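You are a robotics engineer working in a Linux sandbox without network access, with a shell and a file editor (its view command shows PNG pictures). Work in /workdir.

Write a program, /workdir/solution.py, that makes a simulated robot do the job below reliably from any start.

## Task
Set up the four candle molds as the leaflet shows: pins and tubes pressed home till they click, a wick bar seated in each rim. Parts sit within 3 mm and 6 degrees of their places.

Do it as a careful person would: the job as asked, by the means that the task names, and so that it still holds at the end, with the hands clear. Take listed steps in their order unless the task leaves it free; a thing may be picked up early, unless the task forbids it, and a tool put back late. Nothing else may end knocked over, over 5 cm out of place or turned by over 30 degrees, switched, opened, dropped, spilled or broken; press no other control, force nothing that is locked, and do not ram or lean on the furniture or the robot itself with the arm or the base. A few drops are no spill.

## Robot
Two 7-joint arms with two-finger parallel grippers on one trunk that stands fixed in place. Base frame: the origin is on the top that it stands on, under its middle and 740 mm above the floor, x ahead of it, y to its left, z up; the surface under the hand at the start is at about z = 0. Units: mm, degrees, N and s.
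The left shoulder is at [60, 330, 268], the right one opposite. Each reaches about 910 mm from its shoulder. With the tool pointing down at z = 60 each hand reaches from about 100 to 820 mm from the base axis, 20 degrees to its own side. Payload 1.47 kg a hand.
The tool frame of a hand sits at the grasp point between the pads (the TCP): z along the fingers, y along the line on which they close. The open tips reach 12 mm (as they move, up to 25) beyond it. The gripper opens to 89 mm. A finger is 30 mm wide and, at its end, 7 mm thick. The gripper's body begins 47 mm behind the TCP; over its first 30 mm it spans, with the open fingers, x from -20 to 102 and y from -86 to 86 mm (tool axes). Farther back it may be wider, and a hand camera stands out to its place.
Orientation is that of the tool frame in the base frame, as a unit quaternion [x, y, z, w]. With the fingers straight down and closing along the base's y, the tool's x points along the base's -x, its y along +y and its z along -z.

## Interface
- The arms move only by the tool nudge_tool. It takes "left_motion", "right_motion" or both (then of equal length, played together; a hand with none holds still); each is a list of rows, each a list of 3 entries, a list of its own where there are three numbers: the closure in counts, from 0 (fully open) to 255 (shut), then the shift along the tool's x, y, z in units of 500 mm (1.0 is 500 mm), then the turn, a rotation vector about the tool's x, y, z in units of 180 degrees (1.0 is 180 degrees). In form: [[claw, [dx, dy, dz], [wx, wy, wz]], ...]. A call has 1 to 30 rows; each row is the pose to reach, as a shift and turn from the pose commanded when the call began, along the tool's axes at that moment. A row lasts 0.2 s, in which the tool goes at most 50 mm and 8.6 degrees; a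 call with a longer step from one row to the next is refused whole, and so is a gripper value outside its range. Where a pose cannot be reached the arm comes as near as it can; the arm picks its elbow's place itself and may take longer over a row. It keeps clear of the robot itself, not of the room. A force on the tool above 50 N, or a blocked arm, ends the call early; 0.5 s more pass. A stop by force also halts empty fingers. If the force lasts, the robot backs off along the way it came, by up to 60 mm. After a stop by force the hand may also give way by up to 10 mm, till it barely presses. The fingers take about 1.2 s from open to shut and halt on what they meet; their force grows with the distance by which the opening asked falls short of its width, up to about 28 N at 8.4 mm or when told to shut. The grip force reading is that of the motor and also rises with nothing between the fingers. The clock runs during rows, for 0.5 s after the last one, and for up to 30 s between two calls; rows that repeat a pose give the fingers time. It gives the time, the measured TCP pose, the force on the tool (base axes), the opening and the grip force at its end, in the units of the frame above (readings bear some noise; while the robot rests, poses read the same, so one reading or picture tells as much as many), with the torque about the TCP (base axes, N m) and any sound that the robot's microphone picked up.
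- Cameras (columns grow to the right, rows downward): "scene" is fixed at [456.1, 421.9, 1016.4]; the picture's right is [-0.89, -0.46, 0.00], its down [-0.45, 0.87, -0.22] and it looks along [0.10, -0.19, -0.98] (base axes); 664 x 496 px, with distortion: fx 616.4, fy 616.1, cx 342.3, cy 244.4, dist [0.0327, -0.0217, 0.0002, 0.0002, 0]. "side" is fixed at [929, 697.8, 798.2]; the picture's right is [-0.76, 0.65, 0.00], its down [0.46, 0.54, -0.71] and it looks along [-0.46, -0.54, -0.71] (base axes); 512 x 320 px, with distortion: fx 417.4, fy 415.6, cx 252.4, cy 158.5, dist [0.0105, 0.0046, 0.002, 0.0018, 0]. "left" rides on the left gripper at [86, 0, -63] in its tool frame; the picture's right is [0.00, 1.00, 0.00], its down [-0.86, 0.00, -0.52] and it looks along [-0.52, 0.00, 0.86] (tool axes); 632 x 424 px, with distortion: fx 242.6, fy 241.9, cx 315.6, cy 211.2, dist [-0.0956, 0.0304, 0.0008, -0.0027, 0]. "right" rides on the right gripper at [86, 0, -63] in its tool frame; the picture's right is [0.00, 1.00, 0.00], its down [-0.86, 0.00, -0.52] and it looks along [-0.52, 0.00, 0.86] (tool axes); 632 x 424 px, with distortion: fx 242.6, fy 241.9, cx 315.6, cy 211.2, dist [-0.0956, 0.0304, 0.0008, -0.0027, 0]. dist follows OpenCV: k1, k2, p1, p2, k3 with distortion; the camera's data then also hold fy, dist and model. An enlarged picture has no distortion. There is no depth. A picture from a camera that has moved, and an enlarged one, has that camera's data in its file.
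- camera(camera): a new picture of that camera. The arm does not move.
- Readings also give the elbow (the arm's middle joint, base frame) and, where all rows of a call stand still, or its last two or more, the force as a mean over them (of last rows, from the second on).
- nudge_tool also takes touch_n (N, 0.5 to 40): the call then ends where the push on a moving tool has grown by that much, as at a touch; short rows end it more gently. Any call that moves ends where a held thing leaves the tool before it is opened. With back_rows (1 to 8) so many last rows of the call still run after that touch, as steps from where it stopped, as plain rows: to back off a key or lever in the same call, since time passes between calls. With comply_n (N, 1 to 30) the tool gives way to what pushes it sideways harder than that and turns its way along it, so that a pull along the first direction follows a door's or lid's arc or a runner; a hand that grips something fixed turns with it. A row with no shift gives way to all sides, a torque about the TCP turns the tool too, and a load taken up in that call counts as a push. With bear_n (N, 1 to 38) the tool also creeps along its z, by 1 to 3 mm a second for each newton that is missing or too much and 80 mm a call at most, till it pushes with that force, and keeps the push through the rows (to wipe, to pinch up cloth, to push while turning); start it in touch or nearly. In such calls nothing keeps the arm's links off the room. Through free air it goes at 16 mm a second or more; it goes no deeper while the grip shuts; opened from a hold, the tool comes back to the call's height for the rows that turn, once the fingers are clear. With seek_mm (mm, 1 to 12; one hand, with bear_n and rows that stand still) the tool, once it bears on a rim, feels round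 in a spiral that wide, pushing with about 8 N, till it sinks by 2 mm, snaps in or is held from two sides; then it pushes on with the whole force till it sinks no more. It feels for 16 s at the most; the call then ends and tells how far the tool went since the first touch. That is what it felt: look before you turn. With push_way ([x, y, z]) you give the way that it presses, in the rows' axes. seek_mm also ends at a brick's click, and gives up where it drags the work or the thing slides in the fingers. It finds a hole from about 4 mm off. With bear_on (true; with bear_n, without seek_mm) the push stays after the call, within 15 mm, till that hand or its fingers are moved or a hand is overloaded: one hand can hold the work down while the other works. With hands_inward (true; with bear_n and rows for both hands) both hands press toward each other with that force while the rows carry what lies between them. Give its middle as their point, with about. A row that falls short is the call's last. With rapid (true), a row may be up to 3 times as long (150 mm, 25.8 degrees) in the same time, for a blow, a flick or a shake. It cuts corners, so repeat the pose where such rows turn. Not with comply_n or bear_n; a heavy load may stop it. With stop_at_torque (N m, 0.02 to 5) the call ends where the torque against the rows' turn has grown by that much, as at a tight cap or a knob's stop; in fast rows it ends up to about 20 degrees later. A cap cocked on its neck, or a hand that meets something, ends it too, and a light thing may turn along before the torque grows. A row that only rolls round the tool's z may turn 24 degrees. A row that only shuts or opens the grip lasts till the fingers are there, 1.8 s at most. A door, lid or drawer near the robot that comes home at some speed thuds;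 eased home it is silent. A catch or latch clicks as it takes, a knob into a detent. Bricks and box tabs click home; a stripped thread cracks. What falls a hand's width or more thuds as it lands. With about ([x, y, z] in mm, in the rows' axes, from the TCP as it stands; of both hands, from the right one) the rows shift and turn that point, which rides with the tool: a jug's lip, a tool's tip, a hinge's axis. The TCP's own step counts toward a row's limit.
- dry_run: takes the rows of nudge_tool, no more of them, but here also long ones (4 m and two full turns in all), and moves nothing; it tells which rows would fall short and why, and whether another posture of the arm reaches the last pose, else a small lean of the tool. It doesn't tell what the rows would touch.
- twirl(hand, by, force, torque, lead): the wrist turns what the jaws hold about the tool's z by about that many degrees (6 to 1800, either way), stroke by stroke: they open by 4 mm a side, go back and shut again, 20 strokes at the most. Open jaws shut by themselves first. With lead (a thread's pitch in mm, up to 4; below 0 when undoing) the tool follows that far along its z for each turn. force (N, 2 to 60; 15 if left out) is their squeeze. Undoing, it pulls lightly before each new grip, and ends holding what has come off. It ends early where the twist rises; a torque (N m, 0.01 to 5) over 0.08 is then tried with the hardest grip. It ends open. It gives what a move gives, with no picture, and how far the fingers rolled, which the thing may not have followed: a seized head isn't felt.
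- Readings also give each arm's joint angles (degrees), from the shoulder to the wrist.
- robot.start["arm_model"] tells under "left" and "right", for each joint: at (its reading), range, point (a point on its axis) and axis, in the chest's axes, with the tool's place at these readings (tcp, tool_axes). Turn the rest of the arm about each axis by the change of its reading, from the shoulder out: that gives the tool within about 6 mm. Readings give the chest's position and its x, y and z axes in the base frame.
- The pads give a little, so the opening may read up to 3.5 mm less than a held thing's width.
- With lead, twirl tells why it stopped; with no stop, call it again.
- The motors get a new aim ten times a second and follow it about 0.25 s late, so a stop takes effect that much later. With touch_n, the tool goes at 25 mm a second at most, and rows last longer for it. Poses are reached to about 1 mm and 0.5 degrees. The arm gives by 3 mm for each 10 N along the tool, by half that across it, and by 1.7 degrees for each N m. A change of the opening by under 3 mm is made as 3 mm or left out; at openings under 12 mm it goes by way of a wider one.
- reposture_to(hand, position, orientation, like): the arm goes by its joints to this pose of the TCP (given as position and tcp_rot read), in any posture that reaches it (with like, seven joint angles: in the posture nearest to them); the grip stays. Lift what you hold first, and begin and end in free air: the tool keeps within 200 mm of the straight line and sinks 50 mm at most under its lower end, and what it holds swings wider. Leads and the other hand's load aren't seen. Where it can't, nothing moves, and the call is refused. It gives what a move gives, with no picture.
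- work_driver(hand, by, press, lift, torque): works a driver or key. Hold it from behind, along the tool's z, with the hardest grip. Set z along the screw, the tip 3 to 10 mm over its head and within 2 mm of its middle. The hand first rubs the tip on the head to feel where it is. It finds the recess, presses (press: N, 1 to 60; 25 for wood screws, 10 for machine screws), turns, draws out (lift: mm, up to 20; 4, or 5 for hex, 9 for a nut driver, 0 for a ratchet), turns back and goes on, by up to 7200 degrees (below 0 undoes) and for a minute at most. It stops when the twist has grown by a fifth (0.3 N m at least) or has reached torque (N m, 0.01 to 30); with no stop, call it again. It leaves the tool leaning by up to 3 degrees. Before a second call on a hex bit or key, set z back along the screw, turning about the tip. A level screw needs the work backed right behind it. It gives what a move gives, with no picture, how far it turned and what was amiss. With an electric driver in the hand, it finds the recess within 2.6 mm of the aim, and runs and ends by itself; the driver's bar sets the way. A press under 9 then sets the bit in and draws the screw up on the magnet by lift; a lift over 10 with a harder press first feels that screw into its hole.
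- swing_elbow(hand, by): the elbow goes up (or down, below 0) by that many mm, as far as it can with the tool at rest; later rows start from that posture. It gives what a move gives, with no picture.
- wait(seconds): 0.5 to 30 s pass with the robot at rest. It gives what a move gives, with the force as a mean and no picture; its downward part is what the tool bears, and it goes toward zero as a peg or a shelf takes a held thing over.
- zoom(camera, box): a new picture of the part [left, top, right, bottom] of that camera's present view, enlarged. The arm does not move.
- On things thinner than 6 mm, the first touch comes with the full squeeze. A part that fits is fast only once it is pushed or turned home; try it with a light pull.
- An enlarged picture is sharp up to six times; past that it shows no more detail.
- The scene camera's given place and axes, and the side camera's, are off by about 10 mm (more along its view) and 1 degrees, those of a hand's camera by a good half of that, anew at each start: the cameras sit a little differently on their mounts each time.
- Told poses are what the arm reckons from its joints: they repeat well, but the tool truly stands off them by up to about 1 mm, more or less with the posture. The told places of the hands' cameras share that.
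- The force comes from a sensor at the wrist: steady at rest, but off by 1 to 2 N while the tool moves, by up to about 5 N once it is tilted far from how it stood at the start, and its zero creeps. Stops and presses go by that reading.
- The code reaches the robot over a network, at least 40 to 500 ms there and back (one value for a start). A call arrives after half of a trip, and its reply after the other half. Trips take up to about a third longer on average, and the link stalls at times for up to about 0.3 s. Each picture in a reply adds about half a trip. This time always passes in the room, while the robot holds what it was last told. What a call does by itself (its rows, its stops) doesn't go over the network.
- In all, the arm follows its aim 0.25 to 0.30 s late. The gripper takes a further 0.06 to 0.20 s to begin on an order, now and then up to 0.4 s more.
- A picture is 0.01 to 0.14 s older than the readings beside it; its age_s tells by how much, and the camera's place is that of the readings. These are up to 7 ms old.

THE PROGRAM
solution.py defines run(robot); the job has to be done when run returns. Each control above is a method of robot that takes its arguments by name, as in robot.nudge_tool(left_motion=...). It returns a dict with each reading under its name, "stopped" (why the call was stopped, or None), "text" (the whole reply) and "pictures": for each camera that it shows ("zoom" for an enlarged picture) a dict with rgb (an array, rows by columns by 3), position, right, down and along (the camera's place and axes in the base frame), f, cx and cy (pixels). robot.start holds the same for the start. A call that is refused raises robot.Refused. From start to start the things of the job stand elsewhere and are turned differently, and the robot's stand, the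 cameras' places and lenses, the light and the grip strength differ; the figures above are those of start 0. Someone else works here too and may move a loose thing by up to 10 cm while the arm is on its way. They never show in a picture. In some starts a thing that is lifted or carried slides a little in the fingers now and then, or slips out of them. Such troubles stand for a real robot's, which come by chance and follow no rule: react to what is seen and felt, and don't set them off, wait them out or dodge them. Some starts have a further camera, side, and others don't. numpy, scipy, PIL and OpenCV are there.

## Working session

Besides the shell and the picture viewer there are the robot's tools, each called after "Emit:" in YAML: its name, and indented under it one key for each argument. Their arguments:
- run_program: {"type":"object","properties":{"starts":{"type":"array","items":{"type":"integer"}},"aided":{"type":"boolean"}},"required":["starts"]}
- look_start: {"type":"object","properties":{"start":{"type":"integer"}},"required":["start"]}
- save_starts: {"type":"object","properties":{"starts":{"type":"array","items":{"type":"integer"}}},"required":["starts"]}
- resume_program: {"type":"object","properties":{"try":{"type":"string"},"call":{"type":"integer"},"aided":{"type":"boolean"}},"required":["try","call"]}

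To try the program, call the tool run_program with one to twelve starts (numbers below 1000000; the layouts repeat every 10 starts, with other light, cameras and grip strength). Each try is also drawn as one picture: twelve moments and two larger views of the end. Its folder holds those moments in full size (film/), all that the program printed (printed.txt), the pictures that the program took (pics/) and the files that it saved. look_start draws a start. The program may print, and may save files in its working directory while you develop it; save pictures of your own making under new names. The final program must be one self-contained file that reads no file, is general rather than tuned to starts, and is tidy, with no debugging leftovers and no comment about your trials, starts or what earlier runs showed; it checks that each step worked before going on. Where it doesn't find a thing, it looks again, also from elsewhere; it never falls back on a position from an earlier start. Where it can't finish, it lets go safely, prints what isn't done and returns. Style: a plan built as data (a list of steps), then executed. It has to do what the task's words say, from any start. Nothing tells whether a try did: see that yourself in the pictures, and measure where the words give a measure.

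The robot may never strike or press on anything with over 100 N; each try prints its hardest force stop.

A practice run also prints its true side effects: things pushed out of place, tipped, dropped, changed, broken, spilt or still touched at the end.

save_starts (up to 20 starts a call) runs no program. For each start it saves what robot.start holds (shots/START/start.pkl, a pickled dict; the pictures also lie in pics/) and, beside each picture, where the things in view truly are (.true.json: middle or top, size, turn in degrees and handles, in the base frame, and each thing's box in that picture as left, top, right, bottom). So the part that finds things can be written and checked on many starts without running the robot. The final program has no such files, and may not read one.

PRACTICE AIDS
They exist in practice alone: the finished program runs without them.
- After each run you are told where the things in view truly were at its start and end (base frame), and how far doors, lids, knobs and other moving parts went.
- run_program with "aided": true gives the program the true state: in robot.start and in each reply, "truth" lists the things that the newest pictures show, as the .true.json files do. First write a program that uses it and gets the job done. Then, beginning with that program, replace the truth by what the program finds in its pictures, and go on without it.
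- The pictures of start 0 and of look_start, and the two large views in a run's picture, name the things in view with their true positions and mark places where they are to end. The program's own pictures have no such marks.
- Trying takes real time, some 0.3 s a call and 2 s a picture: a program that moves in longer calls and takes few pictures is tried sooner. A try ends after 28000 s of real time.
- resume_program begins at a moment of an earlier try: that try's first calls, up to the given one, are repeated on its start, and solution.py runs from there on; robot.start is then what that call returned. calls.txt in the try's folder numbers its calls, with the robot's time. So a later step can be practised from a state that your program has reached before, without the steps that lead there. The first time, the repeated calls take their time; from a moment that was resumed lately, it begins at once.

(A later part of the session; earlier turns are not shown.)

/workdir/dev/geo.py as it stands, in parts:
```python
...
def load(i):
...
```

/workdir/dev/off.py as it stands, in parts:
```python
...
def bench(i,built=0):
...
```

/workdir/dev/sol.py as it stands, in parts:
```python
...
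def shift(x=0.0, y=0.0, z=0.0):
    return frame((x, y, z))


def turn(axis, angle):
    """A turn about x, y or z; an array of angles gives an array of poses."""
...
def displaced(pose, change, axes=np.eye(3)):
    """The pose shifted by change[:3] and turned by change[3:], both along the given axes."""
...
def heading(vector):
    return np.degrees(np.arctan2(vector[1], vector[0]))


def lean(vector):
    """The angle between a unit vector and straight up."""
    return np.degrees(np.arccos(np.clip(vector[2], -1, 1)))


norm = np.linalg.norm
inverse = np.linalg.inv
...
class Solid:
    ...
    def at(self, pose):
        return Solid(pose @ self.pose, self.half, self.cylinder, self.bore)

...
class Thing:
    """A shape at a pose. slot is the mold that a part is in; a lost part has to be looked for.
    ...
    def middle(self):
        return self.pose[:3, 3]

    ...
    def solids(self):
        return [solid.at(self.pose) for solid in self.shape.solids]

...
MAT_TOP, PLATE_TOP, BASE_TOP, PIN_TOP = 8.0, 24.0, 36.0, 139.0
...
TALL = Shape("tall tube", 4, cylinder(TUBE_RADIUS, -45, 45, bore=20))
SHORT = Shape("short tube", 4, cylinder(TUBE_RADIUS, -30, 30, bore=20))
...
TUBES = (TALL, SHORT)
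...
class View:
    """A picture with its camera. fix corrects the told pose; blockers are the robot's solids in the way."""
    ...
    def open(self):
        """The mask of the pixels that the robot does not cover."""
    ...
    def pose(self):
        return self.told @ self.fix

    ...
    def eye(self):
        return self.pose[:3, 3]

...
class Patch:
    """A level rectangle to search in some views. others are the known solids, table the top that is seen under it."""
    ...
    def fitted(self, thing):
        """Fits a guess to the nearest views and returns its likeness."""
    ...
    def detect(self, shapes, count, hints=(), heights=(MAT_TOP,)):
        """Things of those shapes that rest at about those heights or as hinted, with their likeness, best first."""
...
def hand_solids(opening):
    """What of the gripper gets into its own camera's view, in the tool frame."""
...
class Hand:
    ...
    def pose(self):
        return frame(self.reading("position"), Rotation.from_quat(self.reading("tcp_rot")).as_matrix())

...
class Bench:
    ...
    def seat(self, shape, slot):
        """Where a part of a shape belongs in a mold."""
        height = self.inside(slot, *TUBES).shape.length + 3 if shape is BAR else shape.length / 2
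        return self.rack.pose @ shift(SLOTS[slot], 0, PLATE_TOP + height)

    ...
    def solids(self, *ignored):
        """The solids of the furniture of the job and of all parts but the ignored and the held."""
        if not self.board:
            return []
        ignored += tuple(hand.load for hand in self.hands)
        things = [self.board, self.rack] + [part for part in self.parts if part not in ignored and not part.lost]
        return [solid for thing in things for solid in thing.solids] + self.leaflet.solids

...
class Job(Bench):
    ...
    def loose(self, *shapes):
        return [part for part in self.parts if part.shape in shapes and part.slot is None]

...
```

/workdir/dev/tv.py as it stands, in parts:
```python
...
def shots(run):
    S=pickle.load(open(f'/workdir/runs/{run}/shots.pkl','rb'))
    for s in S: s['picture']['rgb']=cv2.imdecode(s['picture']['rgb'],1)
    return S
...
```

```bash
cd /workdir; grep -v '^  \.' runs/037_start103/log.txt | grep -E "^(claim|board|locate short|grasp short)" | sed 's/  */ /g' | cut -c1-330; cat runs/036_start103/pics/326_zoom.json; cat dev/fake.py | head -40; ls runs/036_start103/pics | grep png | tr '\n' ' '
```

```text
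claim wick pin [306.5 -68.5 65.5] y37.9 t1.1 T[306.0, -68.0, 66.0] y135.0 t1 0.88
claim wick pin [335. -96.9 65.4] y18.0 t1.1 T[335.0, -97.0, 66.0] y135.0 t1 0.83
claim wick pin [ 363.1 -124.8 65.5] y37.0 t0.8 T[363.0, -125.0, 66.0] y135.0 t1 0.8
claim wick pin [ 391.3 -153. 65.6] y22.7 t1.0 T[391.0, -153.0, 66.0] y135.0 t1 0.78
claim short tube [ 815.9 -424.1 30.6] y55.8 t89.2 T[816.0, -424.0, 31.0] y-35.0 t90 0.68
claim tall tube [ 717. -550.7 30.5] y87.9 t90.1 T[718.0, -551.0, 31.0] y178.0 t90 0.66
claim tall tube [ 919. -317.9 28.2] y19.7 t97.5 T[919.0, -318.0, 28.0] y-70.0 t82 0.63
claim short tube [ 831.7 -263.9 30.5] y59.3 t89.6 T[832.0, -265.0, 31.0] y149.0 t90 0.58
claim wick bar [ 432.9 -262.1 15. ] y-46.9 t4.9 T[433.0, -262.0, 15.0] y133.0 t0 0.88
claim wick bar [ 641.5 -150.8 14. ] y91.8 t7.2 T[641.0, -151.0, 15.0] y-88.0 t0 0.85
claim wick bar [ 344.1 -195.3 14.6] y-22.8 t0.7 T[344.0, -196.0, 15.0] y157.0 t0 0.83
claim wick bar [385. -98.3 16. ] y-48.3 t2.5 T[385.0, -98.0, 15.0] y132.0 t0 0.8
board [ 601.8 -245.3 -0. ] y-44.9 t0.0 T[602.0, -246.0, 17.0] y135.0 t0 rack [ 566.9 -281.2 -0. ] y-45.0 t0.0 T[567.0, -282.0, 22.0] y135.0 t0 leaflet [ 407.5 -528.5 0. ] y-33.7 t0.0 T[408.0, -528.0, 133.0] y146.0 t0 right fix [1.32, 0.19, -12.71, 0.08, -0.55, 0.14]
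grasp short tube [ 831.7 -263.9 30.5] y59.3 t89.6 T[836.0, -260.0, 30.0] y148.0 t105 cost 0.0 tilt 52 open 70 (43, 49) False [-17. 61. 21. 63. 44. 45. -98.]
locate short tube [ 837. -259.5 30.4] y59.7 t104.7 T[836.0, -260.0, 30.0] y149.0 t105 0.62 moved [ 5.3 4.4 -0.1]
grasp short tube [ 837. -259.5 30.4] y59.7 t104.7 T[836.0, -260.0, 30.0] y149.0 t105 cost 0.0 tilt 37 open 70 (43, 49) False [-11. 64. 16. 52. 25. 51. -78.]
locate short tube [ 837.2 -260. 31.7] y59.7 t106.2 T[836.0, -260.0, 30.0] y149.0 t105 0.77 moved [ 0.2 -0.5 1.3]
grasp short tube [ 837.2 -260. 31.7] y59.7 t106.2 T[836.0, -260.0, 30.0] y149.0 t105 cost 0.0 tilt 36 open 70 (43, 49) False [-11. 64. 18. 50. 20. 52. -75.]
locate short tube [ 574.1 -144.8 37.8] y-113.4 t0.3 T[573.0, -147.0, 38.0] y146.0 t180 0.72 moved [ 0.4 1.2 -0.1]
grasp short tube [ 574.1 -144.8 37.8] y-113.4 t0.3 T[573.0, -147.0, 38.0] y146.0 t180 cost 0.0 tilt 0 open 68 (43, 49) True [ 16. 20. 4. 107. -1. 53. -39.]
locate short tube [ 574.1 -145.1 39.6] y8.1 t0.1 T[573.0, -147.0, 38.0] y146.0 t180 0.69 moved [ 0. -0.2 1.8]
grasp short tube [ 574.1 -145.1 39.6] y8.1 t0.1 T[573.0, -147.0, 38.0] y146.0 t180 cost 0.0 tilt 0 open 68 (43, 49) True [ 17. 20. 3. 107. -1. 54. 96.]
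locate short tube [ 572.5 -148.3 40.6] y-67.7 t0.5 T[573.0, -147.0, 38.0] y146.0 t180 0.81 moved [-1.6 -3.2 1. ]
grasp short tube [ 572.5 -148.3 40.6] y-67.7 t0.5 T[573.0, -147.0, 38.0] y146.0 t180 cost 0.0 tilt 0 open 68 (43, 49) True [ 14. 20. 6. 107. -2. 53. 96.]
locate short tube [ 573.5 -145.7 40.4] y109.9 t179.6 T[574.0, -144.0, 38.0] y140.0 t180 0.84 moved [-0.1 0.3 0.6]
grasp short tube [ 573.5 -145.7 40.4] y109.9 t179.6 T[574.0, -144.0, 38.0] y140.0 t180 cost 0.0 tilt 38 open 70 (43, 49) False [ 5. 54. 10. 59. 13. 100. 32.]
locate short tube [ 576.2 -145.3 38.6] y140.7 t179.5 T[574.0, -144.0, 38.0] y140.0 t180 0.68 moved [ 2.7 0.4 -1.8]
grasp short tube [ 576.2 -145.3 38.6] y140.7 t179.5 T[574.0, -144.0, 38.0] y140.0 t180 cost 0.0 tilt 38 open 70 (43, 49) False [ 6. 55. 9. 57. 13. 101. 32.]
locate short tube [489.5 -81.7 33.2] y-60.0 t90.0 T[490.0, -82.0, 32.0] y30.0 t90 0.79 moved [0.8 0.9 0.6]
grasp short tube [489.5 -81.7 33.2] y-60.0 t90.0 T[490.0, -82.0, 32.0] y30.0 t90 cost 1.2 tilt 52 open 78 (43, 49) False [ -6. 37. 21. 100. 33. 76. -135.]
locate short tube [490.4 -81.2 33.4] y-59.9 t89.3 T[490.0, -82.0, 32.0] y30.0 t90 0.87 moved [0.9 0.6 0.2]
grasp short tube [490.4 -81.2 33.4] y-59.9 t89.3 T[490.0, -82.0, 32.0] y30.0 t90 cost 1.2 tilt 51 open 78 (43, 49) False [ -5. 37. 20. 99. 33. 76. -135.]
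locate short tube [488.3 -81.4 38.1] y87.3 t0.1 T[488.0, -85.0, 38.0] y-67.0 t0 0.81 moved [0.1 1.9 0.3]
grasp short tube [488.3 -81.4 38.1] y87.3 t0.1 T[488.0, -85.0, 38.0] y-67.0 t0 cost 0.0 tilt 0 open 68 (43, 49) True [ 17. 12. 14. 119. -4. 50. -68.]
locate short tube [488.5 -83. 39.9] y70.3 t0.3 T[488.0, -85.0, 38.0] y-67.0 t0 0.83 moved [ 0.2 -1.7 1.8]
grasp short tube [488.5 -83. 39.9] y70.3 t0.3 T[488.0, -85.0, 38.0] y-67.0 t0 cost 0.0 tilt 0 open 68 (43, 49) True [ 17. 11. 14. 119. -4. 50. -68.]
grasp short tube [ 815.9 -424.1 30.6] y55.8 t89.2 T[816.0, -424.0, 32.0] y-35.0 t90 cost 0.0 tilt 53 open 70 (43, 49) False [ -13. 64. -15. 54. 73. 69. -108.]
locate short tube [ 816.2 -424.3 33.1] y54.6 t89.8 T[816.0, -424.0, 32.0] y-35.0 t90 0.64 moved [ 0.3 -0.2 2.5]
grasp short tube [ 816.2 -424.3 33.1] y54.6 t89.8 T[816.0, -424.0, 32.0] y-35.0 t90 cost 0.0 tilt 52 open 70 (43, 49) False [ -11. 64. -19. 56. 76. 69. -108.]
locate short tube [ 575.3 -145. 38.3] y-68.4 t0.1 T[573.0, -147.0, 38.0] y-50.0 t0 0.7 moved [1.3 1.2 0.6]
grasp short tube [ 575.3 -145. 38.3] y-68.4 t0.1 T[573.0, -147.0, 38.0] y-50.0 t0 cost 0.0 tilt 0 open 68 (43, 49) True [ 14. 20. 6. 106. -3. 53. -19.]
locate short tube [ 574. -146. 40.] y4.4 t0.4 T[573.0, -147.0, 38.0] y-50.0 t0 0.81 moved [-1.3 -0.9 1.8]
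grasp short tube [ 574. -146. 40.] y4.4 t0.4 T[573.0, -147.0, 38.0] y-50.0 t0 cost 0.0 tilt 0 open 68 (43, 49) True [ 16. 20. 4. 106. -2. 54. 111.]
locate short tube [ 572.3 -148.2 40.3] y-65.1 t0.4 T[573.0, -147.0, 38.0] y-50.0 t0 0.87 moved [-1.7 -2.3 0.2]
grasp short tube [ 572.3 -148.2 40.3] y-65.1 t0.4 T[573.0, -147.0, 38.0] y-50.0 t0 cost 0.0 tilt 0 open 68 (43, 49) True [ 14. 20. 6. 107. -2. 53. 96.]
locate short tube [ 572.7 -148.5 40.7] y-60.1 t0.5 T[573.0, -147.0, 38.0] y-50.0 t0 0.85 moved [ 0.4 -0.3 0.4]
grasp short tube [ 572.7 -148.5 40.7] y-60.1 t0.5 T[573.0, -147.0, 38.0] y-50.0 t0 cost 0.0 tilt 1 open 68 (43, 49) True [ 14. 20. 6. 107. -2. 53. 96.]
{"position": [823.9, -277.0, 201.2], "right": [0.8579, -0.5138, 0.0032], "down": [-0.4739, -0.7937, -0.3812], "along": [0.1984, 0.3256, -0.9245], "f": 676.8, "cx": 320.2, "cy": 20.6, "age_s": 0.044}from tv import *
import sol
class Refused(Exception): pass
class Fake:
    Refused=Refused
    def __init__(s,i):
        s.start=pickle.load(open(f'/workdir/shots/{i}/start.pkl','rb')); s.o=dict(s.start); s.o['text']=''; s.o['stopped']=None; s.n=0
    def setq(s,h,q):
        T=Arm(h).tool(np.array(q)); s.o=dict(s.o); s.o[h+'_joint angles']=list(q); s.o[h+'_position']=T[:3,3].tolist(); s.o[h+'_tcp_rot']=Rotation.from_matrix(T[:3,:3]).as_quat().tolist(); s.n+=1
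        return s.o
    def reposture_to(s,hand,position,orientation,like): return s.setq(hand,like)
    def wait(s,seconds): return s.o
    def camera(s,camera): return s.o
if __name__=='__main__':
  sol.calibrate=lambda v,r:(np.eye(4),r)
  for i in list(range(10))+[12,15,22,25,35]:
    f=Fake(i); t0=time.time(); b=Bench(f); b.find_layout(); h=b.main; L=[]
    vf=b.view_from
    def spy(*a):
        r=vf(*a); L.append((*r,int(h.pose[2,3]))); return r
    b.view_from=spy
    b.overview(h); b.gauge_camera(h); print(i,h.side,f.n,round(time.time()-t0,1),L)
  print(b.other(h).pose[:3],b.other(h).posture)
000_left.png 000_right.png 000_scene.png 000_side.png 010_right.png 014_right.png 017_right.png 026_right.png 036_right.png 042_right.png 052_right.png 058_right.png 070_right.png 075_right.png 084_zoom.png 098_zoom.png 112_zoom.png 124_zoom.png 139_zoom.png 152_zoom.png 167_zoom.png 179_zoom.png 196_zoom.png 207_zoom.png 214_zoom.png 219_zoom.png 230_zoom.png 259_zoom.png 270_zoom.png 277_zoom.png 284_zoom.png 294_zoom.png 326_zoom.png 332_right.png 337_right.png 341_right.png 347_right.png 350_right.png 355_right.png 364_zoom.png 374_zoom.png 382_zoom.png 388_zoom.png 399_zoom.png 413_zoom.png 425_zoom.png 432_zoom.png 437_zoom.png 448_zoom.png 455_zoom.png 461_zoom.png 472_zoom.png 479_zoom.png 490_zoom.png 500_zoom.png 527_zoom.png 537_zoom.png 545_zoom.png 551_zoom.png 562_zoom.png 589_zoom.png 599_zoom.png 610_zoom.png 616_zoom.png 625_zoom.png 633_zoom.png 639_zoom.png 649_zoom.png 658_zoom.png 664_zoom.png 674_zoom.png 684_zoom.png 689_zoom.png 698_zoom.png 705_zoom.png 710_zoom.png 720_zoom.png 730_zoom.png 735_right.png 739_right.png 
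```

```bash
cd /workdir/dev; cat > t53.py <<'E'
from off import *
import json, glob
np.set_printoptions(precision=1,suppress=True)
d='/workdir/runs/036_start103/pics/'
fix=displaced(np.eye(4),[1.32,0.19,-12.71,0.08,-0.55,0.14])
st=pickle.load(open('/workdir/runs/037_start103/shots.pkl','rb'))
mount=st[0]['mount']
def view(n,op):
    f=glob.glob(d+n+'_*.png')[0]; p=json.load(open(f[:-3]+'json')); p['rgb']=cv2.imread(f)[...,::-1]
    v=View(p,fix); tool=v.told@inverse(mount); v.blockers=[s.at(tool) for s in hand_solids(op)]; return v
j=bench(3,1)
for p,s in zip(j.loose(TALL),(1,2)): p.pose=j.seat(TALL,s); p.slot=s
part=min(j.loose(SHORT),key=lambda p:norm(p.middle-(832,-265,31))); print(part.middle)
true=shift(837,-260,30.5)@turn('z',59.5)@turn('y',105)
sh=lambda t:(t.shape.name,t.middle,round(heading(t.pose[:3,2])),round(lean(t.pose[:3,2])))
for names,op,half,count,hts in [(['326'],70,70,2,(MAT_TOP,)),(['332','337'],88,190,16,(8,28)),(['341','347'],88,190,16,(8,28)),(['350','355'],88,190,16,(8,28))]:
    V=[view(n,op) for n in names]
    P=Patch(V,shift(*part.middle[:2]),(half,half),j.solids(part))
    t=Thing(SHORT,true.copy()); print(names,'from truth',round(P.fitted(t),2),sh(t))
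    for k in range(5):
        r=P.detect(TUBES,count,[Thing(SHORT,part.pose)] if half==70 else [],hts)
        print('   ',[(sh(t),round(s,2)) for t,s in r[:2]])
E
python t53.py
```

```text
[ 832. -265.   31.]
['326'] from truth 0.6 ('short tube', array([ 837.1, -257.9,   31.2]), 60, 105)
    [(('short tube', array([ 835.9, -260.6,   31.7]), 62, 88), np.float32(0.47))]
    [(('short tube', array([ 836.2, -260.2,   30.9]), 62, 88), np.float32(0.46))]
    [(('short tube', array([ 837.2, -257.9,   31.3]), 60, 105), np.float32(0.59))]
    [(('short tube', array([ 837.1, -257.9,   31.3]), 60, 105), np.float32(0.6))]
    [(('short tube', array([ 837.2, -257.9,   31.2]), 60, 105), np.float32(0.6))]
['332', '337'] from truth 0.51 ('short tube', array([ 837.2, -257.1,   31. ]), 60, 105)
    [(('short tube', array([ 684.1, -349.2,   50.7]), 135, 86), np.float32(0.71)), (('tall tube', array([1028.5, -101.9,   30.8]), 135, 90), np.float64(0.53))]
    [(('short tube', array([ 684.1, -349.2,   50.7]), 135, 86), np.float32(0.71)), (('tall tube', array([1030.2, -103.9,   31. ]), 135, 90), np.float64(0.54))]
    [(('short tube', array([ 684.1, -349.1,   50.8]), 135, 86), np.float32(0.71)), (('short tube', array([ 837.4, -256.8,   30.2]), 60, 104), np.float32(0.48))]
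    [(('short tube', array([ 684.1, -349.1,   50.9]), 135, 86), np.float32(0.71)), (('tall tube', array([1030.6, -103.5,   30.5]), 135, 90), np.float64(0.56))]
    [(('short tube', array([ 684.1, -349.2,   50.7]), 135, 86), np.float32(0.71)), (('tall tube', array([1030.1, -104. ,   31.1]), 135, 90), np.float64(0.54))]
['341', '347'] from truth 0.54 ('short tube', array([ 836.6, -256.8,   32. ]), 60, 104)
    [(('short tube', array([ 837.8, -256.8,   30.7]), 61, 103), np.float32(0.52)), (('tall tube', array([947.7, -85.9,  31.3]), 136, 89), np.float64(0.33))]
    [(('short tube', array([ 837.7, -256.8,   30.7]), 61, 103), np.float32(0.52)), (('tall tube', array([947.6, -85.9,  31.3]), 136, 89), np.float64(0.33))]
    [(('tall tube', array([ 842.9, -246.2,   28.6]), 70, 93), np.float32(0.39)), (('tall tube', array([948.3, -86.4,  31.2]), 135, 90), np.float64(0.34))]
    [(('short tube', array([ 837.8, -256.8,   30.7]), 61, 103), np.float32(0.52)), (('tall tube', array([947.7, -86. ,  31.3]), 136, 89), np.float64(0.33))]
    [(('short tube', array([ 837.7, -256.8,   30.7]), 61, 103), np.float32(0.52)), (('tall tube', array([947.8, -86. ,  31.2]), 136, 89), np.float64(0.33))]
['350', '355'] from truth 0.57 ('short tube', array([ 837.7, -257.4,   32.6]), 59, 104)
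    [(('short tube', array([ 837.8, -257.4,   32.5]), 59, 103), np.float32(0.57)), (('tall tube', array([994. , -76.6,  32.5]), 135, 90), np.float64(0.45))]
    [(('short tube', array([ 837.7, -257.4,   32.1]), 60, 104), np.float32(0.56)), (('short tube', array([983. , -64.7,  32.7]), 130, 90), np.float64(0.48))]
    [(('short tube', array([ 837.8, -257.4,   32.6]), 59, 103), np.float32(0.57)), (('short tube', array([983. , -64.6,  32.7]), 130, 90), np.float64(0.48))]
    [(('short tube', array([ 837.7, -257.4,   32.6]), 59, 103), np.float32(0.57)), (('tall tube', array([994. , -76.7,  32.6]), 135, 90), np.float64(0.45))]
    [(('short tube', array([ 837.8, -257.4,   32.7]), 59, 103), np.float32(0.56)), (('short tube', array([984.9, -66.6,  32.4]), 131, 91), np.float64(0.46))]
```

```bash
cd /workdir; python dev/final.py; cmp solution.py runs/036_start109/solution.py && echo "identical to the tested file"
```

```text
long []
unused def run
undefined set()
1830 lines
identical to the tested file
```

Emit:
run_program:
  starts: [210,211,212,213,214,215,216,217,218,219]
  aided: false

```text
start 210: the program ran to its end; ended at 1193 s after 736 calls; force stops 1, the hardest at 55 N; side effects: none; picture: runs/038_start210/film.png
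truly, at the start (base frame, mm): wick bar middle [351.0, 257.0, 15.0], turned 41.0 degrees; wick bar middle [247.0, 325.0, 15.0], turned 56.0 degrees; wick bar middle [410.0, 373.0, 9.0], turned -16.0 degrees; wick bar middle [283.0, 155.0, 15.0], turned -154.0 degrees; wick pin middle [335.0, 118.0, 66.0], turned -180.0 degrees; short mold tube middle [487.0, 287.0, 31.0], turned 107.0 degrees; wick pin middle [295.0, 118.0, 66.0], turned -180.0 degrees; tall mold tube middle [833.0, 58.0, 31.0], turned -90.0 degrees; wick pin middle [255.0, 118.0, 66.0], turned -180.0 degrees; tall mold tube middle [825.0, 187.0, 31.0], turned 20.0 degrees; wick pin middle [215.0, 118.0, 66.0], turned -180.0 degrees; short mold tube middle [708.0, 258.0, 31.0], turned -167.0 degrees; candle mold leaflet middle [544.0, -103.0, 133.0], turned -174.0 degrees; mold rack middle [550.0, 152.0, 22.0], turned -180.0 degrees; work board middle [550.0, 202.0, 17.0], turned -180.0 degrees
truly, at the end (base frame, mm): wick bar middle [667.0, 152.0, 87.0], turned 0.0 degrees; wick bar middle [433.0, 152.0, 87.0], turned 0.0 degrees; wick bar middle [589.0, 152.0, 117.0], turned 180.0 degrees; wick bar middle [512.0, 152.0, 117.0], turned -180.0 degrees; wick pin middle [667.0, 152.0, 82.0], turned -7.0 degrees; short mold tube middle [667.0, 152.0, 54.0], turned 68.0 degrees; wick pin middle [589.0, 152.0, 82.0], turned -175.0 degrees; tall mold tube middle [589.0, 152.0, 69.0], turned -53.0 degrees; wick pin middle [511.0, 152.0, 82.0], turned 180.0 degrees; tall mold tube middle [511.0, 152.0, 69.0], turned 34.0 degrees; wick pin middle [433.0, 152.0, 82.0], turned -180.0 degrees; short mold tube middle [433.0, 152.0, 54.0], turned -87.0 degrees
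All four molds are set up.

start 211: the program ran to its end; ended at 1673 s after 968 calls; force stops 1, the hardest at 50 N; side effects: none; picture: runs/038_start211/film.png
truly, at the start (base frame, mm): wick bar middle [344.0, -186.0, 15.0], turned -153.0 degrees; wick bar middle [453.0, 100.0, 15.0], turned 9.0 degrees; wick bar middle [547.0, -23.0, 15.0], turned 112.0 degrees; wick bar middle [257.0, -25.0, 9.0], turned -114.0 degrees; wick pin middle [391.0, -153.0, 66.0], turned 135.0 degrees; short mold tube middle [789.0, -328.0, 31.0], turned 42.0 degrees; wick pin middle [363.0, -125.0, 66.0], turned 135.0 degrees; tall mold tube middle [711.0, -565.0, 31.0], turned -70.0 degrees; wick pin middle [335.0, -97.0, 66.0], turned 135.0 degrees; tall mold tube middle [646.0, -498.0, 31.0], turned 6.0 degrees; wick pin middle [306.0, -68.0, 66.0], turned 135.0 degrees; short mold tube middle [851.0, -378.0, 31.0], turned 135.0 degrees; candle mold leaflet middle [395.0, -515.0, 133.0], turned 133.0 degrees; mold rack middle [567.0, -281.0, 22.0], turned 135.0 degrees; work board middle [602.0, -246.0, 17.0], turned 135.0 degrees
truly, at the end (base frame, mm): wick bar middle [651.0, -364.0, 87.0], turned 135.0 degrees; wick bar middle [540.0, -254.0, 117.0], turned -45.0 degrees; wick bar middle [595.0, -309.0, 117.0], turned 135.0 degrees; wick bar middle [484.0, -199.0, 87.0], turned 135.0 degrees; wick pin middle [650.0, -364.0, 82.0], turned 135.0 degrees; short mold tube middle [650.0, -364.0, 54.0], turned -17.0 degrees; wick pin middle [595.0, -309.0, 82.0], turned 135.0 degrees; tall mold tube middle [595.0, -309.0, 69.0], turned 120.0 degrees; wick pin middle [539.0, -254.0, 82.0], turned 135.0 degrees; tall mold tube middle [539.0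, -254.0, 69.0], turned -15.0 degrees; wick pin middle [484.0, -199.0, 82.0], turned -98.0 degrees; short mold tube middle [484.0, -199.0, 54.0], turned -84.0 degrees; candle mold leaflet middle [395.0, -515.0, 133.0], turned 133.0 degrees
All four molds are set up.

start 212: the program ran to its end; ended at 1153 s after 747 calls; force stops 0; side effects: none; picture: runs/038_start212/film.png
truly, at the start (base frame, mm): wick bar middle [520.0, -88.0, 14.0], turned -122.0 degrees; wick bar middle [315.0, 96.0, 9.0], turned 66.0 degrees; wick bar middle [544.0, -284.0, 15.0], turned 155.0 degrees; wick bar middle [330.0, -15.0, 15.0], turned -20.0 degrees; wick pin middle [285.0, -188.0, 66.0], turned 135.0 degrees; short mold tube middle [573.0, -495.0, 31.0], turned -42.0 degrees; wick pin middle [257.0, -160.0, 66.0], turned 135.0 degrees; tall mold tube middle [648.0, -419.0, 31.0], turned 35.0 degrees; wick pin middle [229.0, -132.0, 66.0], turned 135.0 degrees; tall mold tube middle [766.0, -371.0, 31.0], turned -110.0 degrees; wick pin middle [200.0, -104.0, 66.0], turned 135.0 degrees; short mold tube middle [864.0, -472.0, 28.0], turned -127.0 degrees; mold rack middle [461.0, -317.0, 22.0], turned 135.0 degrees; work board middle [496.0, -281.0, 17.0], turned 135.0 degrees; candle mold leaflet middle [277.0, -524.0, 133.0], turned 144.0 degrees
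truly, at the end (base frame, mm): wick bar middle [487.0, -343.0, 117.0], turned -45.0 degrees; wick bar middle [377.0, -234.0, 87.0], turned -45.0 degrees; wick bar middle [542.0, -398.0, 87.0], turned 135.0 degrees; wick bar middle [431.0, -288.0, 117.0], turned -44.0 degrees; wick pin middle [542.0, -399.0, 82.0], turned 135.0 degrees; short mold tube middle [542.0, -399.0, 54.0], turned -15.0 degrees; wick pin middle [487.0, -344.0, 82.0], turned 135.0 degrees; tall mold tube middle [487.0, -344.0, 69.0], turned -31.0 degrees; wick pin middle [432.0, -288.0, 82.0], turned 136.0 degrees; tall mold tube middle [432.0, -288.0, 69.0], turned -108.0 degrees; wick pin middle [377.0, -233.0, 82.0], turned 139.0 degrees; short mold tube middle [377.0, -233.0, 54.0], turned 30.0 degrees; candle mold leaflet middle [277.0, -524.0, 133.0], turned 144.0 degrees
All four molds are set up.

start 213: the program ran to its end; ended at 1176 s after 706 calls; force stops 0; side effects: none; picture: runs/038_start213/film.png
truly, at the start (base frame, mm): wick bar middle [433.0, -262.0, 15.0], turned 133.0 degrees; wick bar middle [385.0, -98.0, 15.0], turned 132.0 degrees; wick bar middle [344.0, -196.0, 15.0], turned 157.0 degrees; wick bar middle [641.0, -151.0, 15.0], turned -88.0 degrees; wick pin middle [391.0, -153.0, 66.0], turned 135.0 degrees; short mold tube middle [816.0, -424.0, 31.0], turned -35.0 degrees; wick pin middle [363.0, -125.0, 66.0], turned 135.0 degrees; tall mold tube middle [919.0, -318.0, 28.0], turned -70.0 degrees; wick pin middle [335.0, -97.0, 66.0], turned 135.0 degrees; tall mold tube middle [718.0, -551.0, 31.0], turned 178.0 degrees; wick pin middle [306.0, -68.0, 66.0], turned 135.0 degrees; short mold tube middle [832.0, -265.0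, 31.0], turned 149.0 degrees; candle mold leaflet middle [408.0, -528.0, 133.0], turned 146.0 degrees; work board middle [602.0, -246.0, 17.0], turned 135.0 degrees; mold rack middle [567.0, -282.0, 22.0], turned 135.0 degrees
truly, at the end (base frame, mm): wick bar middle [594.0, -308.0, 117.0], turned 135.0 degrees; wick bar middle [484.0, -198.0, 87.0], turned 135.0 degrees; wick bar middle [540.0, -254.0, 117.0], turned 135.0 degrees; wick bar middle [651.0, -364.0, 87.0], turned -45.0 degrees; wick pin middle [650.0, -364.0, 82.0], turned 135.0 degrees; short mold tube middle [650.0, -364.0, 54.0], turned -75.0 degrees; wick pin middle [595.0, -309.0, 82.0], turned 135.0 degrees; tall mold tube middle [595.0, -309.0, 69.0], turned -105.0 degrees; wick pin middle [540.0, -254.0, 82.0], turned 135.0 degrees; tall mold tube middle [540.0, -254.0, 69.0], turned -135.0 degrees; wick pin middle [485.0, -199.0, 82.0], turned 135.0 degrees; short mold tube middle [485.0, -199.0, 54.0], turned -30.0 degrees; candle mold leaflet middle [408.0, -528.0, 133.0], turned 146.0 degrees
All four molds are set up.

start 214: the program ran to its end; ended at 1757 s after 984 calls; force stops 0; side effects: none; picture: runs/038_start214/film.png
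truly, at the start (base frame, mm): wick bar middle [538.0, -93.0, 12.0], turned 23.0 degrees; wick bar middle [325.0, -112.0, 15.0], turned 60.0 degrees; wick bar middle [578.0, -200.0, 15.0], turned 170.0 degrees; wick bar middle [180.0, -159.0, 15.0], turned -161.0 degrees; wick pin middle [320.0, -224.0, 66.0], turned 135.0 degrees; short mold tube middle [702.0, -414.0, 31.0], turned 50.0 degrees; wick pin middle [292.0, -196.0, 66.0], turned 135.0 degrees; tall mold tube middle [654.0, -306.0, 31.0], turned -158.0 degrees; wick pin middle [264.0, -167.0, 66.0], turned 135.0 degrees; tall mold tube middle [791.0, -337.0, 28.0], turned 144.0 degrees; wick pin middle [236.0, -139.0, 66.0], turned 135.0 degrees; short mold tube middle [727.0, -622.0, 31.0], turned 113.0 degrees; candle mold leaflet middle [294.0, -555.0, 133.0], turned 122.0 degrees; mold rack middle [496.0, -352.0, 22.0], turned 135.0 degrees; work board middle [532.0, -317.0, 17.0], turned 135.0 degrees
truly, at the end (base frame, mm): wick bar middle [523.0, -380.0, 117.0], turned -45.0 degrees; wick bar middle [468.0, -324.0, 117.0], turned 135.0 degrees; wick bar middle [578.0, -436.0, 87.0], turned 136.0 degrees; wick bar middle [413.0, -269.0, 87.0], turned 135.0 degrees; wick pin middle [578.0, -435.0, 82.0], turned 135.0 degrees; short mold tube middle [578.0, -435.0, 54.0], turned 12.0 degrees; wick pin middle [523.0, -380.0, 82.0], turned 135.0 degrees; tall mold tube middle [523.0, -380.0, 69.0], turned -131.0 degrees; wick pin middle [468.0, -325.0, 82.0], turned 135.0 degrees; tall mold tube middle [468.0, -325.0, 69.0], turned -69.0 degrees; wick pin middle [413.0, -269.0, 82.0], turned 135.0 degrees; short mold tube middle [413.0, -269.0, 54.0], turned -59.0 degrees; candle mold leaflet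 middle [294.0, -555.0, 133.0], turned 122.0 degrees
All four molds are set up.

start 215: the program ran to its end; ended at 1069 s after 702 calls; force stops 0; side effects: none; picture: runs/038_start215/film.png
truly, at the start (base frame, mm): wick bar middle [605.0, -55.0, 15.0], turned -80.0 degrees; wick bar middle [283.0, -112.0, 15.0], turned -113.0 degrees; wick bar middle [591.0, -184.0, 15.0], turned 94.0 degrees; wick bar middle [451.0, 98.0, 9.0], turned 120.0 degrees; wick pin middle [427.0, -189.0, 66.0], turned 135.0 degrees; short mold tube middle [857.0, -451.0, 31.0], turned 155.0 degrees; wick pin middle [398.0, -160.0, 66.0], turned 135.0 degrees; tall mold tube middle [736.0, -551.0, 31.0], turned 179.0 degrees; wick pin middle [370.0, -132.0, 66.0], turned 135.0 degrees; tall mold tube middle [733.0, -229.0, 31.0], turned 78.0 degrees; wick pin middle [342.0, -104.0, 66.0], turned 135.0 degrees; short mold tube middle [915.0, -365.0, 31.0], turned -169.0 degrees; candle mold leaflet middle [377.0, -446.0, 133.0], turned 132.0 degrees; mold rack middle [602.0, -317.0, 22.0], turned 135.0 degrees; work board middle [638.0, -282.0, 17.0], turned 135.0 degrees
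truly, at the end (base frame, mm): wick bar middle [629.0, -344.0, 117.0], turned -45.0 degrees; wick bar middle [574.0, -289.0, 117.0], turned -45.0 degrees; wick bar middle [685.0, -399.0, 87.0], turned 135.0 degrees; wick bar middle [520.0, -234.0, 87.0], turned 135.0 degrees; wick pin middle [685.0, -399.0, 82.0], turned 135.0 degrees; short mold tube middle [685.0, -399.0, 54.0], turned -94.0 degrees; wick pin middle [630.0, -344.0, 82.0], turned 136.0 degrees; tall mold tube middle [630.0, -344.0, 69.0], turned -15.0 degrees; wick pin middle [575.0, -289.0, 82.0], turned 135.0 degrees; tall mold tube middle [575.0, -289.0, 69.0], turned -14.0 degrees; wick pin middle [520.0, -234.0, 82.0], turned 135.0 degrees; short mold tube middle [520.0, -234.0, 54.0], turned 137.0 degrees; candle mold leaflet middle [377.0, -446.0, 133.0], turned 132.0 degrees
All four molds are set up.

start 216: the program ran to its end; ended at 1087 s after 718 calls; force stops 0; side effects: none; picture: runs/038_start216/film.png
truly, at the start (base frame, mm): wick bar middle [249.0, 144.0, 15.0], turned 179.0 degrees; wick bar middle [152.0, 246.0, 9.0], turned 54.0 degrees; wick bar middle [572.0, 254.0, 15.0], turned -31.0 degrees; wick bar middle [500.0, 78.0, 15.0], turned 163.0 degrees; wick pin middle [335.0, 118.0, 66.0], turned -180.0 degrees; short mold tube middle [902.0, 149.0, 31.0], turned -145.0 degrees; wick pin middle [295.0, 118.0, 66.0], turned -180.0 degrees; tall mold tube middle [652.0, 308.0, 31.0], turned -136.0 degrees; wick pin middle [255.0, 118.0, 66.0], turned -180.0 degrees; tall mold tube middle [759.0, 334.0, 31.0], turned 153.0 degrees; wick pin middle [215.0, 118.0, 66.0], turned -180.0 degrees; short mold tube middle [798.0, 76.0, 31.0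], turned -152.0 degrees; candle mold leaflet middle [493.0, -131.0, 133.0], turned 176.0 degrees; work board middle [550.0, 202.0, 17.0], turned -180.0 degrees; mold rack middle [550.0, 152.0, 22.0], turned -180.0 degrees
truly, at the end (base frame, mm): wick bar middle [512.0, 152.0, 117.0], turned 180.0 degrees; wick bar middle [432.0, 151.0, 87.0], turned 180.0 degrees; wick bar middle [666.0, 152.0, 87.0], turned 0.0 degrees; wick bar middle [589.0, 151.0, 117.0], turned -180.0 degrees; wick pin middle [667.0, 152.0, 82.0], turned -174.0 degrees; short mold tube middle [667.0, 152.0, 54.0], turned -85.0 degrees; wick pin middle [589.0, 152.0, 82.0], turned 172.0 degrees; tall mold tube middle [589.0, 152.0, 69.0], turned -80.0 degrees; wick pin middle [511.0, 152.0, 82.0], turned -174.0 degrees; tall mold tube middle [511.0, 152.0, 69.0], turned 99.0 degrees; wick pin middle [433.0, 152.0, 82.0], turned 170.0 degrees; short mold tube middle [433.0, 152.0, 54.0], turned -87.0 degrees
All four molds are set up.

start 217: the program ran to its end; ended at 1285 s after 860 calls; force stops 0; side effects: none; picture: runs/038_start217/film.png
truly, at the start (base frame, mm): wick bar middle [418.0, -26.0, 15.0], turned -65.0 degrees; wick bar middle [423.0, -110.0, 15.0], turned -110.0 degrees; wick bar middle [346.0, -197.0, 15.0], turned 177.0 degrees; wick bar middle [639.0, -56.0, 12.0], turned 83.0 degrees; wick pin middle [391.0, -153.0, 66.0], turned 135.0 degrees; short mold tube middle [930.0, -372.0, 31.0], turned -38.0 degrees; wick pin middle [363.0, -125.0, 66.0], turned 135.0 degrees; tall mold tube middle [761.0, -575.0, 31.0], turned 112.0 degrees; wick pin middle [335.0, -97.0, 66.0], turned 135.0 degrees; tall mold tube middle [648.0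, -232.0, 31.0], turned 13.0 degrees; wick pin middle [306.0, -68.0, 66.0], turned 135.0 degrees; short mold tube middle [836.0, -451.0, 31.0], turned -158.0 degrees; candle mold leaflet middle [455.0, -492.0, 133.0], turned 133.0 degrees; mold rack middle [567.0, -282.0, 22.0], turned 135.0 degrees; work board middle [602.0, -246.0, 17.0], turned 135.0 degrees
truly, at the end (base frame, mm): wick bar middle [484.0, -199.0, 87.0], turned -45.0 degrees; wick bar middle [594.0, -309.0, 117.0], turned -45.0 degrees; wick bar middle [539.0, -254.0, 117.0], turned 136.0 degrees; wick bar middle [649.0, -364.0, 87.0], turned 135.0 degrees; wick pin middle [649.0, -364.0, 82.0], turned 135.0 degrees; short mold tube middle [649.0, -364.0, 54.0], turned -74.0 degrees; wick pin middle [594.0, -309.0, 82.0], turned 135.0 degrees; tall mold tube middle [594.0, -309.0, 69.0], turned -134.0 degrees; wick pin middle [539.0, -254.0, 82.0], turned 135.0 degrees; tall mold tube middle [539.0, -254.0, 69.0], turned 10.0 degrees; wick pin middle [484.0, -199.0, 82.0], turned 140.0 degrees; short mold tube middle [484.0, -199.0, 54.0], turned -110.0 degrees; candle mold leaflet middle [455.0, -492.0, 133.0], turned 133.0 degrees
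All four molds are set up.

start 218: the program ran to its end; ended at 1169 s after 651 calls; force stops 0; side effects: none; picture: runs/038_start218/film.png
truly, at the start (base frame, mm): wick bar middle [639.0, -110.0, 15.0], turned 139.0 degrees; wick bar middle [414.0, -214.0, 12.0], turned 41.0 degrees; wick bar middle [692.0, -60.0, 15.0], turned 174.0 degrees; wick bar middle [509.0, 120.0, 15.0], turned -11.0 degrees; wick pin middle [427.0, -118.0, 66.0], turned 135.0 degrees; short mold tube middle [733.0, -506.0, 31.0], turned 156.0 degrees; wick pin middle [398.0, -90.0, 66.0], turned 135.0 degrees; tall mold tube middle [851.0, -427.0, 31.0], turned -167.0 degrees; wick pin middle [370.0, -61.0, 66.0], turned 135.0 degrees; tall mold tube middle [938.0, -335.0, 31.0], turned -129.0 degrees; wick pin middle [342.0, -33.0, 66.0], turned 135.0 degrees; short mold tube middle [742.0, -231.0, 31.0], turned 96.0 degrees; candle mold leaflet middle [419.0, -472.0, 133.0], turned 140.0 degrees; mold rack middle [602.0, -246.0, 22.0], turned 135.0 degrees; work board middle [638.0, -211.0, 17.0], turned 135.0 degrees
truly, at the end (base frame, mm): wick bar middle [686.0, -329.0, 87.0], turned 135.0 degrees; wick bar middle [574.0, -218.0, 117.0], turned -45.0 degrees; wick bar middle [630.0, -274.0, 117.0], turned 135.0 degrees; wick bar middle [520.0, -163.0, 87.0], turned -45.0 degrees; wick pin middle [685.0, -329.0, 82.0], turned 135.0 degrees; short mold tube middle [685.0, -329.0, 54.0], turned -129.0 degrees; wick pin middle [630.0, -274.0, 82.0], turned 135.0 degrees; tall mold tube middle [630.0, -274.0, 69.0], turned -109.0 degrees; wick pin middle [575.0, -219.0, 82.0], turned 135.0 degrees; tall mold tube middle [575.0, -219.0, 69.0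], turned -121.0 degrees; wick pin middle [520.0, -163.0, 82.0], turned 146.0 degrees; short mold tube middle [520.0, -163.0, 54.0], turned 152.0 degrees; candle mold leaflet middle [419.0, -472.0, 133.0], turned 140.0 degrees
All four molds are set up.

start 219: the program ran to its end; ended at 1178 s after 689 calls; force stops 0; side effects: none; picture: runs/038_start219/film.png
truly, at the start (base frame, mm): wick bar middle [570.0, 94.0, 7.0], turned -37.0 degrees; wick bar middle [346.0, -1.0, 15.0], turned -42.0 degrees; wick bar middle [517.0, -322.0, 11.0], turned 105.0 degrees; wick bar middle [585.0, -16.0, 15.0], turned -68.0 degrees; wick pin middle [391.0, -82.0, 66.0], turned 135.0 degrees; short mold tube middle [722.0, -190.0, 31.0], turned 24.0 degrees; wick pin middle [363.0, -54.0, 66.0], turned 135.0 degrees; tall mold tube middle [604.0, -399.0, 30.0], turned -41.0 degrees; wick pin middle [334.0, -26.0, 66.0], turned 135.0 degrees; tall mold tube middle [837.0, -229.0, 31.0], turned 77.0 degrees; wick pin middle [306.0, 2.0, 66.0], turned 135.0 degrees; short mold tube middle [931.0, -398.0, 29.0], turned 61.0 degrees; mold rack middle [567.0, -211.0, 22.0], turned 135.0 degrees; candle mold leaflet middle [453.0, -483.0, 133.0], turned 133.0 degrees; work board middle [602.0, -175.0, 17.0], turned 135.0 degrees
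truly, at the end (base frame, mm): wick bar middle [570.0, 94.0, 7.0], turned -37.0 degrees; wick bar middle [347.0, -1.0, 15.0], turned -42.0 degrees; wick bar middle [517.0, -323.0, 11.0], turned 107.0 degrees; wick bar middle [586.0, -16.0, 15.0], turned -68.0 degrees; wick pin middle [649.0, -294.0, 82.0], turned 135.0 degrees; short mold tube middle [649.0, -294.0, 54.0], turned -28.0 degrees; wick pin middle [594.0, -239.0, 82.0], turned 135.0 degrees; tall mold tube middle [594.0, -239.0, 69.0], turned -81.0 degrees; wick pin middle [539.0, -183.0, 82.0], turned 148.0 degrees; tall mold tube middle [539.0, -183.0, 69.0], turned 7.0 degrees; wick pin middle [484.0, -128.0, 82.0], turned 143.0 degrees; short mold tube middle [1005.0, -431.0, 24.0], turned 65.0 degrees; candle mold leaflet middle [453.0, -483.0, 133.0], turned 133.0 degrees
Stopped because the short tube is out of reach. Not done: press short tube 2 home; seat wick bar 1; seat wick bar 2; seat wick bar 3; seat wick bar 4; check the finished molds.
```

```bash
cd /workdir
cat > dev/sheet.py <<'E'
"""sheet.py RUN out call before after [...]: pictures around calls"""
import cv2, glob, numpy as np, os, sys
def sheet(ev,out,w=380):
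    rows=[]
    for d,c,b,a in ev:
        d='/workdir/runs/'+d
        L=[l.split() for l in open(d+'/calls.txt').read().splitlines()]
        C=[int(l[0]) for l in L if l[3] in('camera','zoom')]
        P=sorted((p for p in glob.glob(d+'/pics/*.png') if not os.path.basename(p).startswith('000')),key=lambda p:int(os.path.basename(p).split('_')[0]))
        i=min(range(len(C)),key=lambda k:abs(C[k]-c))
        for k in range(max(i-b,0),min(i+a+1,len(C))):
            im=cv2.resize(cv2.imread(P[k]),(w,w*255//380),interpolation=cv2.INTER_AREA); cv2.putText(im,f'{d[-3:]} call {C[k]}',(5,20),0,0.6,(0,0,255),2); rows.append(im)
    rows+= [0*rows[0]]*(-len(rows)%5)
    cv2.imwrite(out,np.vstack([np.hstack(rows[i:i+5]) for i in range(0,len(rows),5)]))
E
for d in runs/038_*; do echo "$d: $(awk '$4=="camera"{printf "%s(%ds) ", $1, $2}' $d/calls.txt | cut -d' ' -f11-)"; done; awk 'NF>4' runs/038_*/calls.txt | head; cat runs/038_start210/printed.txt
cd dev; python -c "
from sheet import *
sheet([('038_start219',689,9,0)],'ev219.png')"
```

```text
runs/038_start210: 75(136s) 80(142s) 436(710s) 442(719s) 725(1175s) 732(1185s) 
runs/038_start211: 146(264s) 154(276s) 173(311s) 180(322s) 200(359s) 208(371s) 227(405s) 235(418s) 254(452s) 262(464s) 281(500s) 288(512s) 400(710s) 407(721s) 960(1657s) 964(1663s) 
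runs/038_start212: 401(626s) 405(630s) 517(804s) 522(810s) 739(1141s) 743(1146s) 
runs/038_start213: 291(497s) 296(504s) 299(511s) 305(520s) 698(1162s) 702(1167s) 
runs/038_start214: 98(191s) 106(205s) 717(1283s) 721(1289s) 750(1346s) 758(1359s) 973(1738s) 980(1749s) 
runs/038_start215: 692(1054s) 699(1063s) 
runs/038_start216: 707(1069s) 714(1078s) 
runs/038_start217: 851(1271s) 856(1277s) 
runs/038_start218: 640(1151s) 646(1160s) 
runs/038_start219: 683(1164s) 687(1170s) 
All four molds are set up.
```

View /workdir/dev/ev219.png

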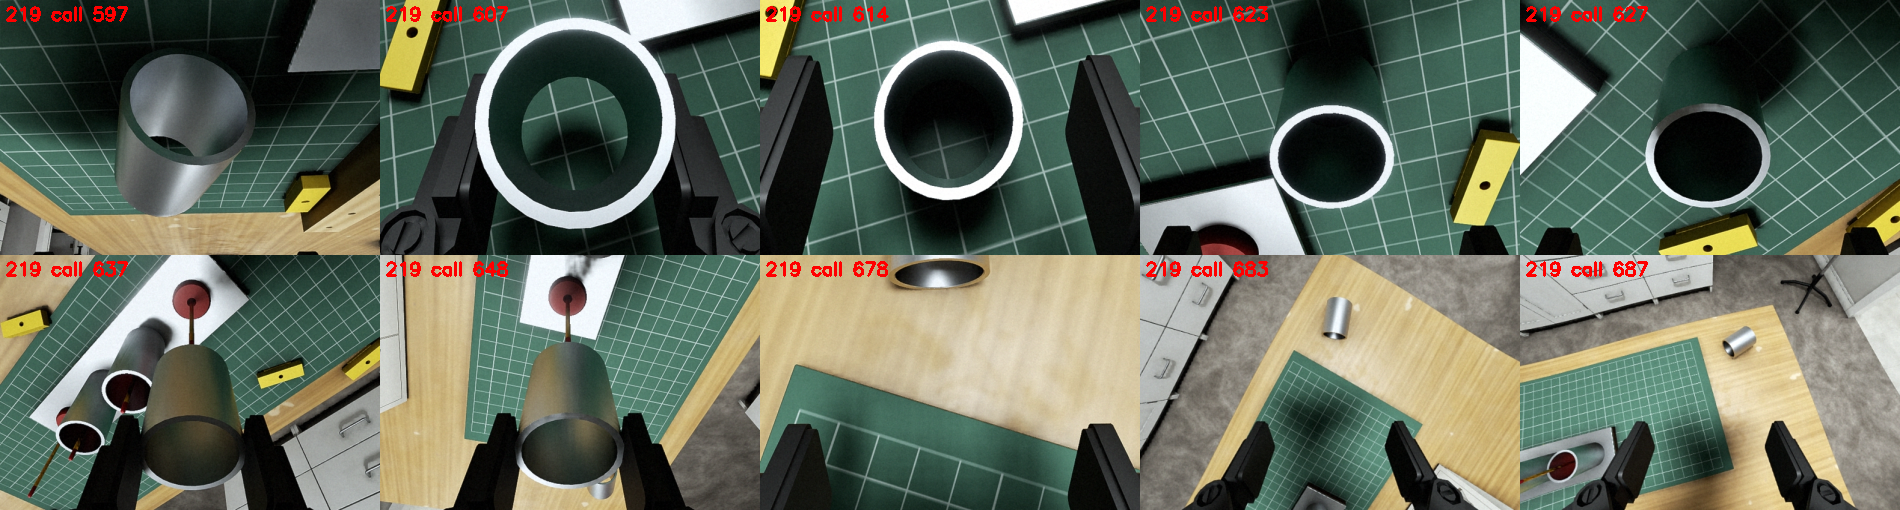

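```bash
cd /workdir/dev; python -c "
from sheet import *
sheet([('038_start210',75,2,7),('038_start211',146,2,12)],'ev210.png')"
python - <<'E'
for s,a,b in((210,54,112),(211,125,330)):
    L=[l.split() for l in open(f'/workdir/runs/038_start{s}/calls.txt').read().splitlines()]
    print(s,' '.join(f"{l[0]}{l[3][0]}{float(l[1])-float(p[1]):.1f}" for p,l in zip(L[a-1:b],L[a:b]))[:1500])
E
```

```text
210 55w1.2 56c0.2 57r27.4 58r1.5 59n2.7 60w1.2 61z0.2 62n1.5 63n2.9 64n1.5 65n1.8 66n1.9 67r1.8 68r1.6 69n1.2 70n1.7 71n1.1 72r2.4 73n2.9 74w1.2 75c0.2 76r1.8 77r1.6 78r1.7 79w1.2 80c0.2 81r5.8 82r1.6 83n2.1 84w1.2 85z0.3 86n1.4 87n2.9 88n2.0 89n1.5 90n1.9 91r2.2 92r1.4 93r1.6 94r1.6 95n1.2 96n2.5 97n1.2 98n1.3 99n1.4 100n1.3 101n1.3 102n3.0 103n2.5 104n1.3 105n2.0 106r1.7 107r1.8 108r1.8 109r1.8 110r1.4 111r1.4 112n1.2
211 126n2.3 127n1.5 128n1.6 129r2.5 130n2.0 131w1.3 132z0.3 133n1.5 134n3.1 135n1.6 136n1.7 137n2.0 138r1.9 139r1.9 140r1.9 141r1.8 142r1.8 143r1.8 144n2.4 145w1.3 146c0.3 147r2.2 148r1.8 149r1.8 150r1.6 151r1.7 152r1.6 153w1.3 154c0.4 155r5.5 156r1.8 157r1.8 158r1.8 159r1.8 160n2.1 161w1.3 162z0.2 163n1.6 164n3.1 165n1.7 166n1.6 167n1.4 168n1.6 169n2.3 170r1.5 171n2.1 172w1.3 173c0.3 174r2.1 175r1.9 176r1.8 177r1.8 178r1.8 179w1.3 180c0.3 181r5.8 182r1.7 183r1.8 184r1.8 185r1.8 186n2.0 187w1.3 188z0.3 189n1.7 190n1.2 191n3.1 192n1.8 193n1.6 194n1.4 195n1.6 196n2.3 197r1.5 198n2.0 199w1.3 200c0.4 201r2.1 202r1.7 203r1.8 204r1.6 205r1.7 206r1.7 207w1.3 208c0.3 209r5.8 210r1.7 211r1.9 212r1.8 213r1.8 214n2.0 215w1.3 216z0.3 217n1.5 218n3.0 219n1.7 220n1.4 221n1.4 222n1.7 223n2.1 224r1.5 225n2.0 226w1.4 227c0.3 228r2.2 229r1.7 230r1.9 231r1.8 232r1.5 233r1.6 234w1.3 235c0.4 236r5.5 237r1.7 238r1.8 239r1.9 240r1.8 241n2.1 242w1.3 243z0.3 244n1.6 245n3.0 246n1.6 247n1.4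 248n1.5 249n1.6 250n2.1 251r1.5 252n2.1 253w1.3 254c0.3 255r2.1 256r1.7 257r1.7 258r1.7 259r1.7 260r1.7 261w1.2 262c0.4 263r5.7 264r1.7 265r1.8 266r1.8 267r1.8 268n2.1 269w1.3 270z0.3 271n1.6 272n3.1 273n1.8 274n1.8 275n1.9 276n1.7 277n2.2 278r1.6 279n2.3 280w1.3 281c0.3 282r2.2 283r1.8 284r1.9 285r1.8 286r1.9 287w1.3 288c0.3 289r5.7 290r1.8 291r1.9 292r1.8 293r1.8 294n2.0 295w1.3 296z0.3 297n1.7 298n3.0 299n2.1 300n1.8 301n2.0 302r2.2 303r1.9 304n1.2 305n2.7 306n1.2 307n1.5 308n1.5 309n1.4 310n1.4 311n3.2 312n2.1 313n
```

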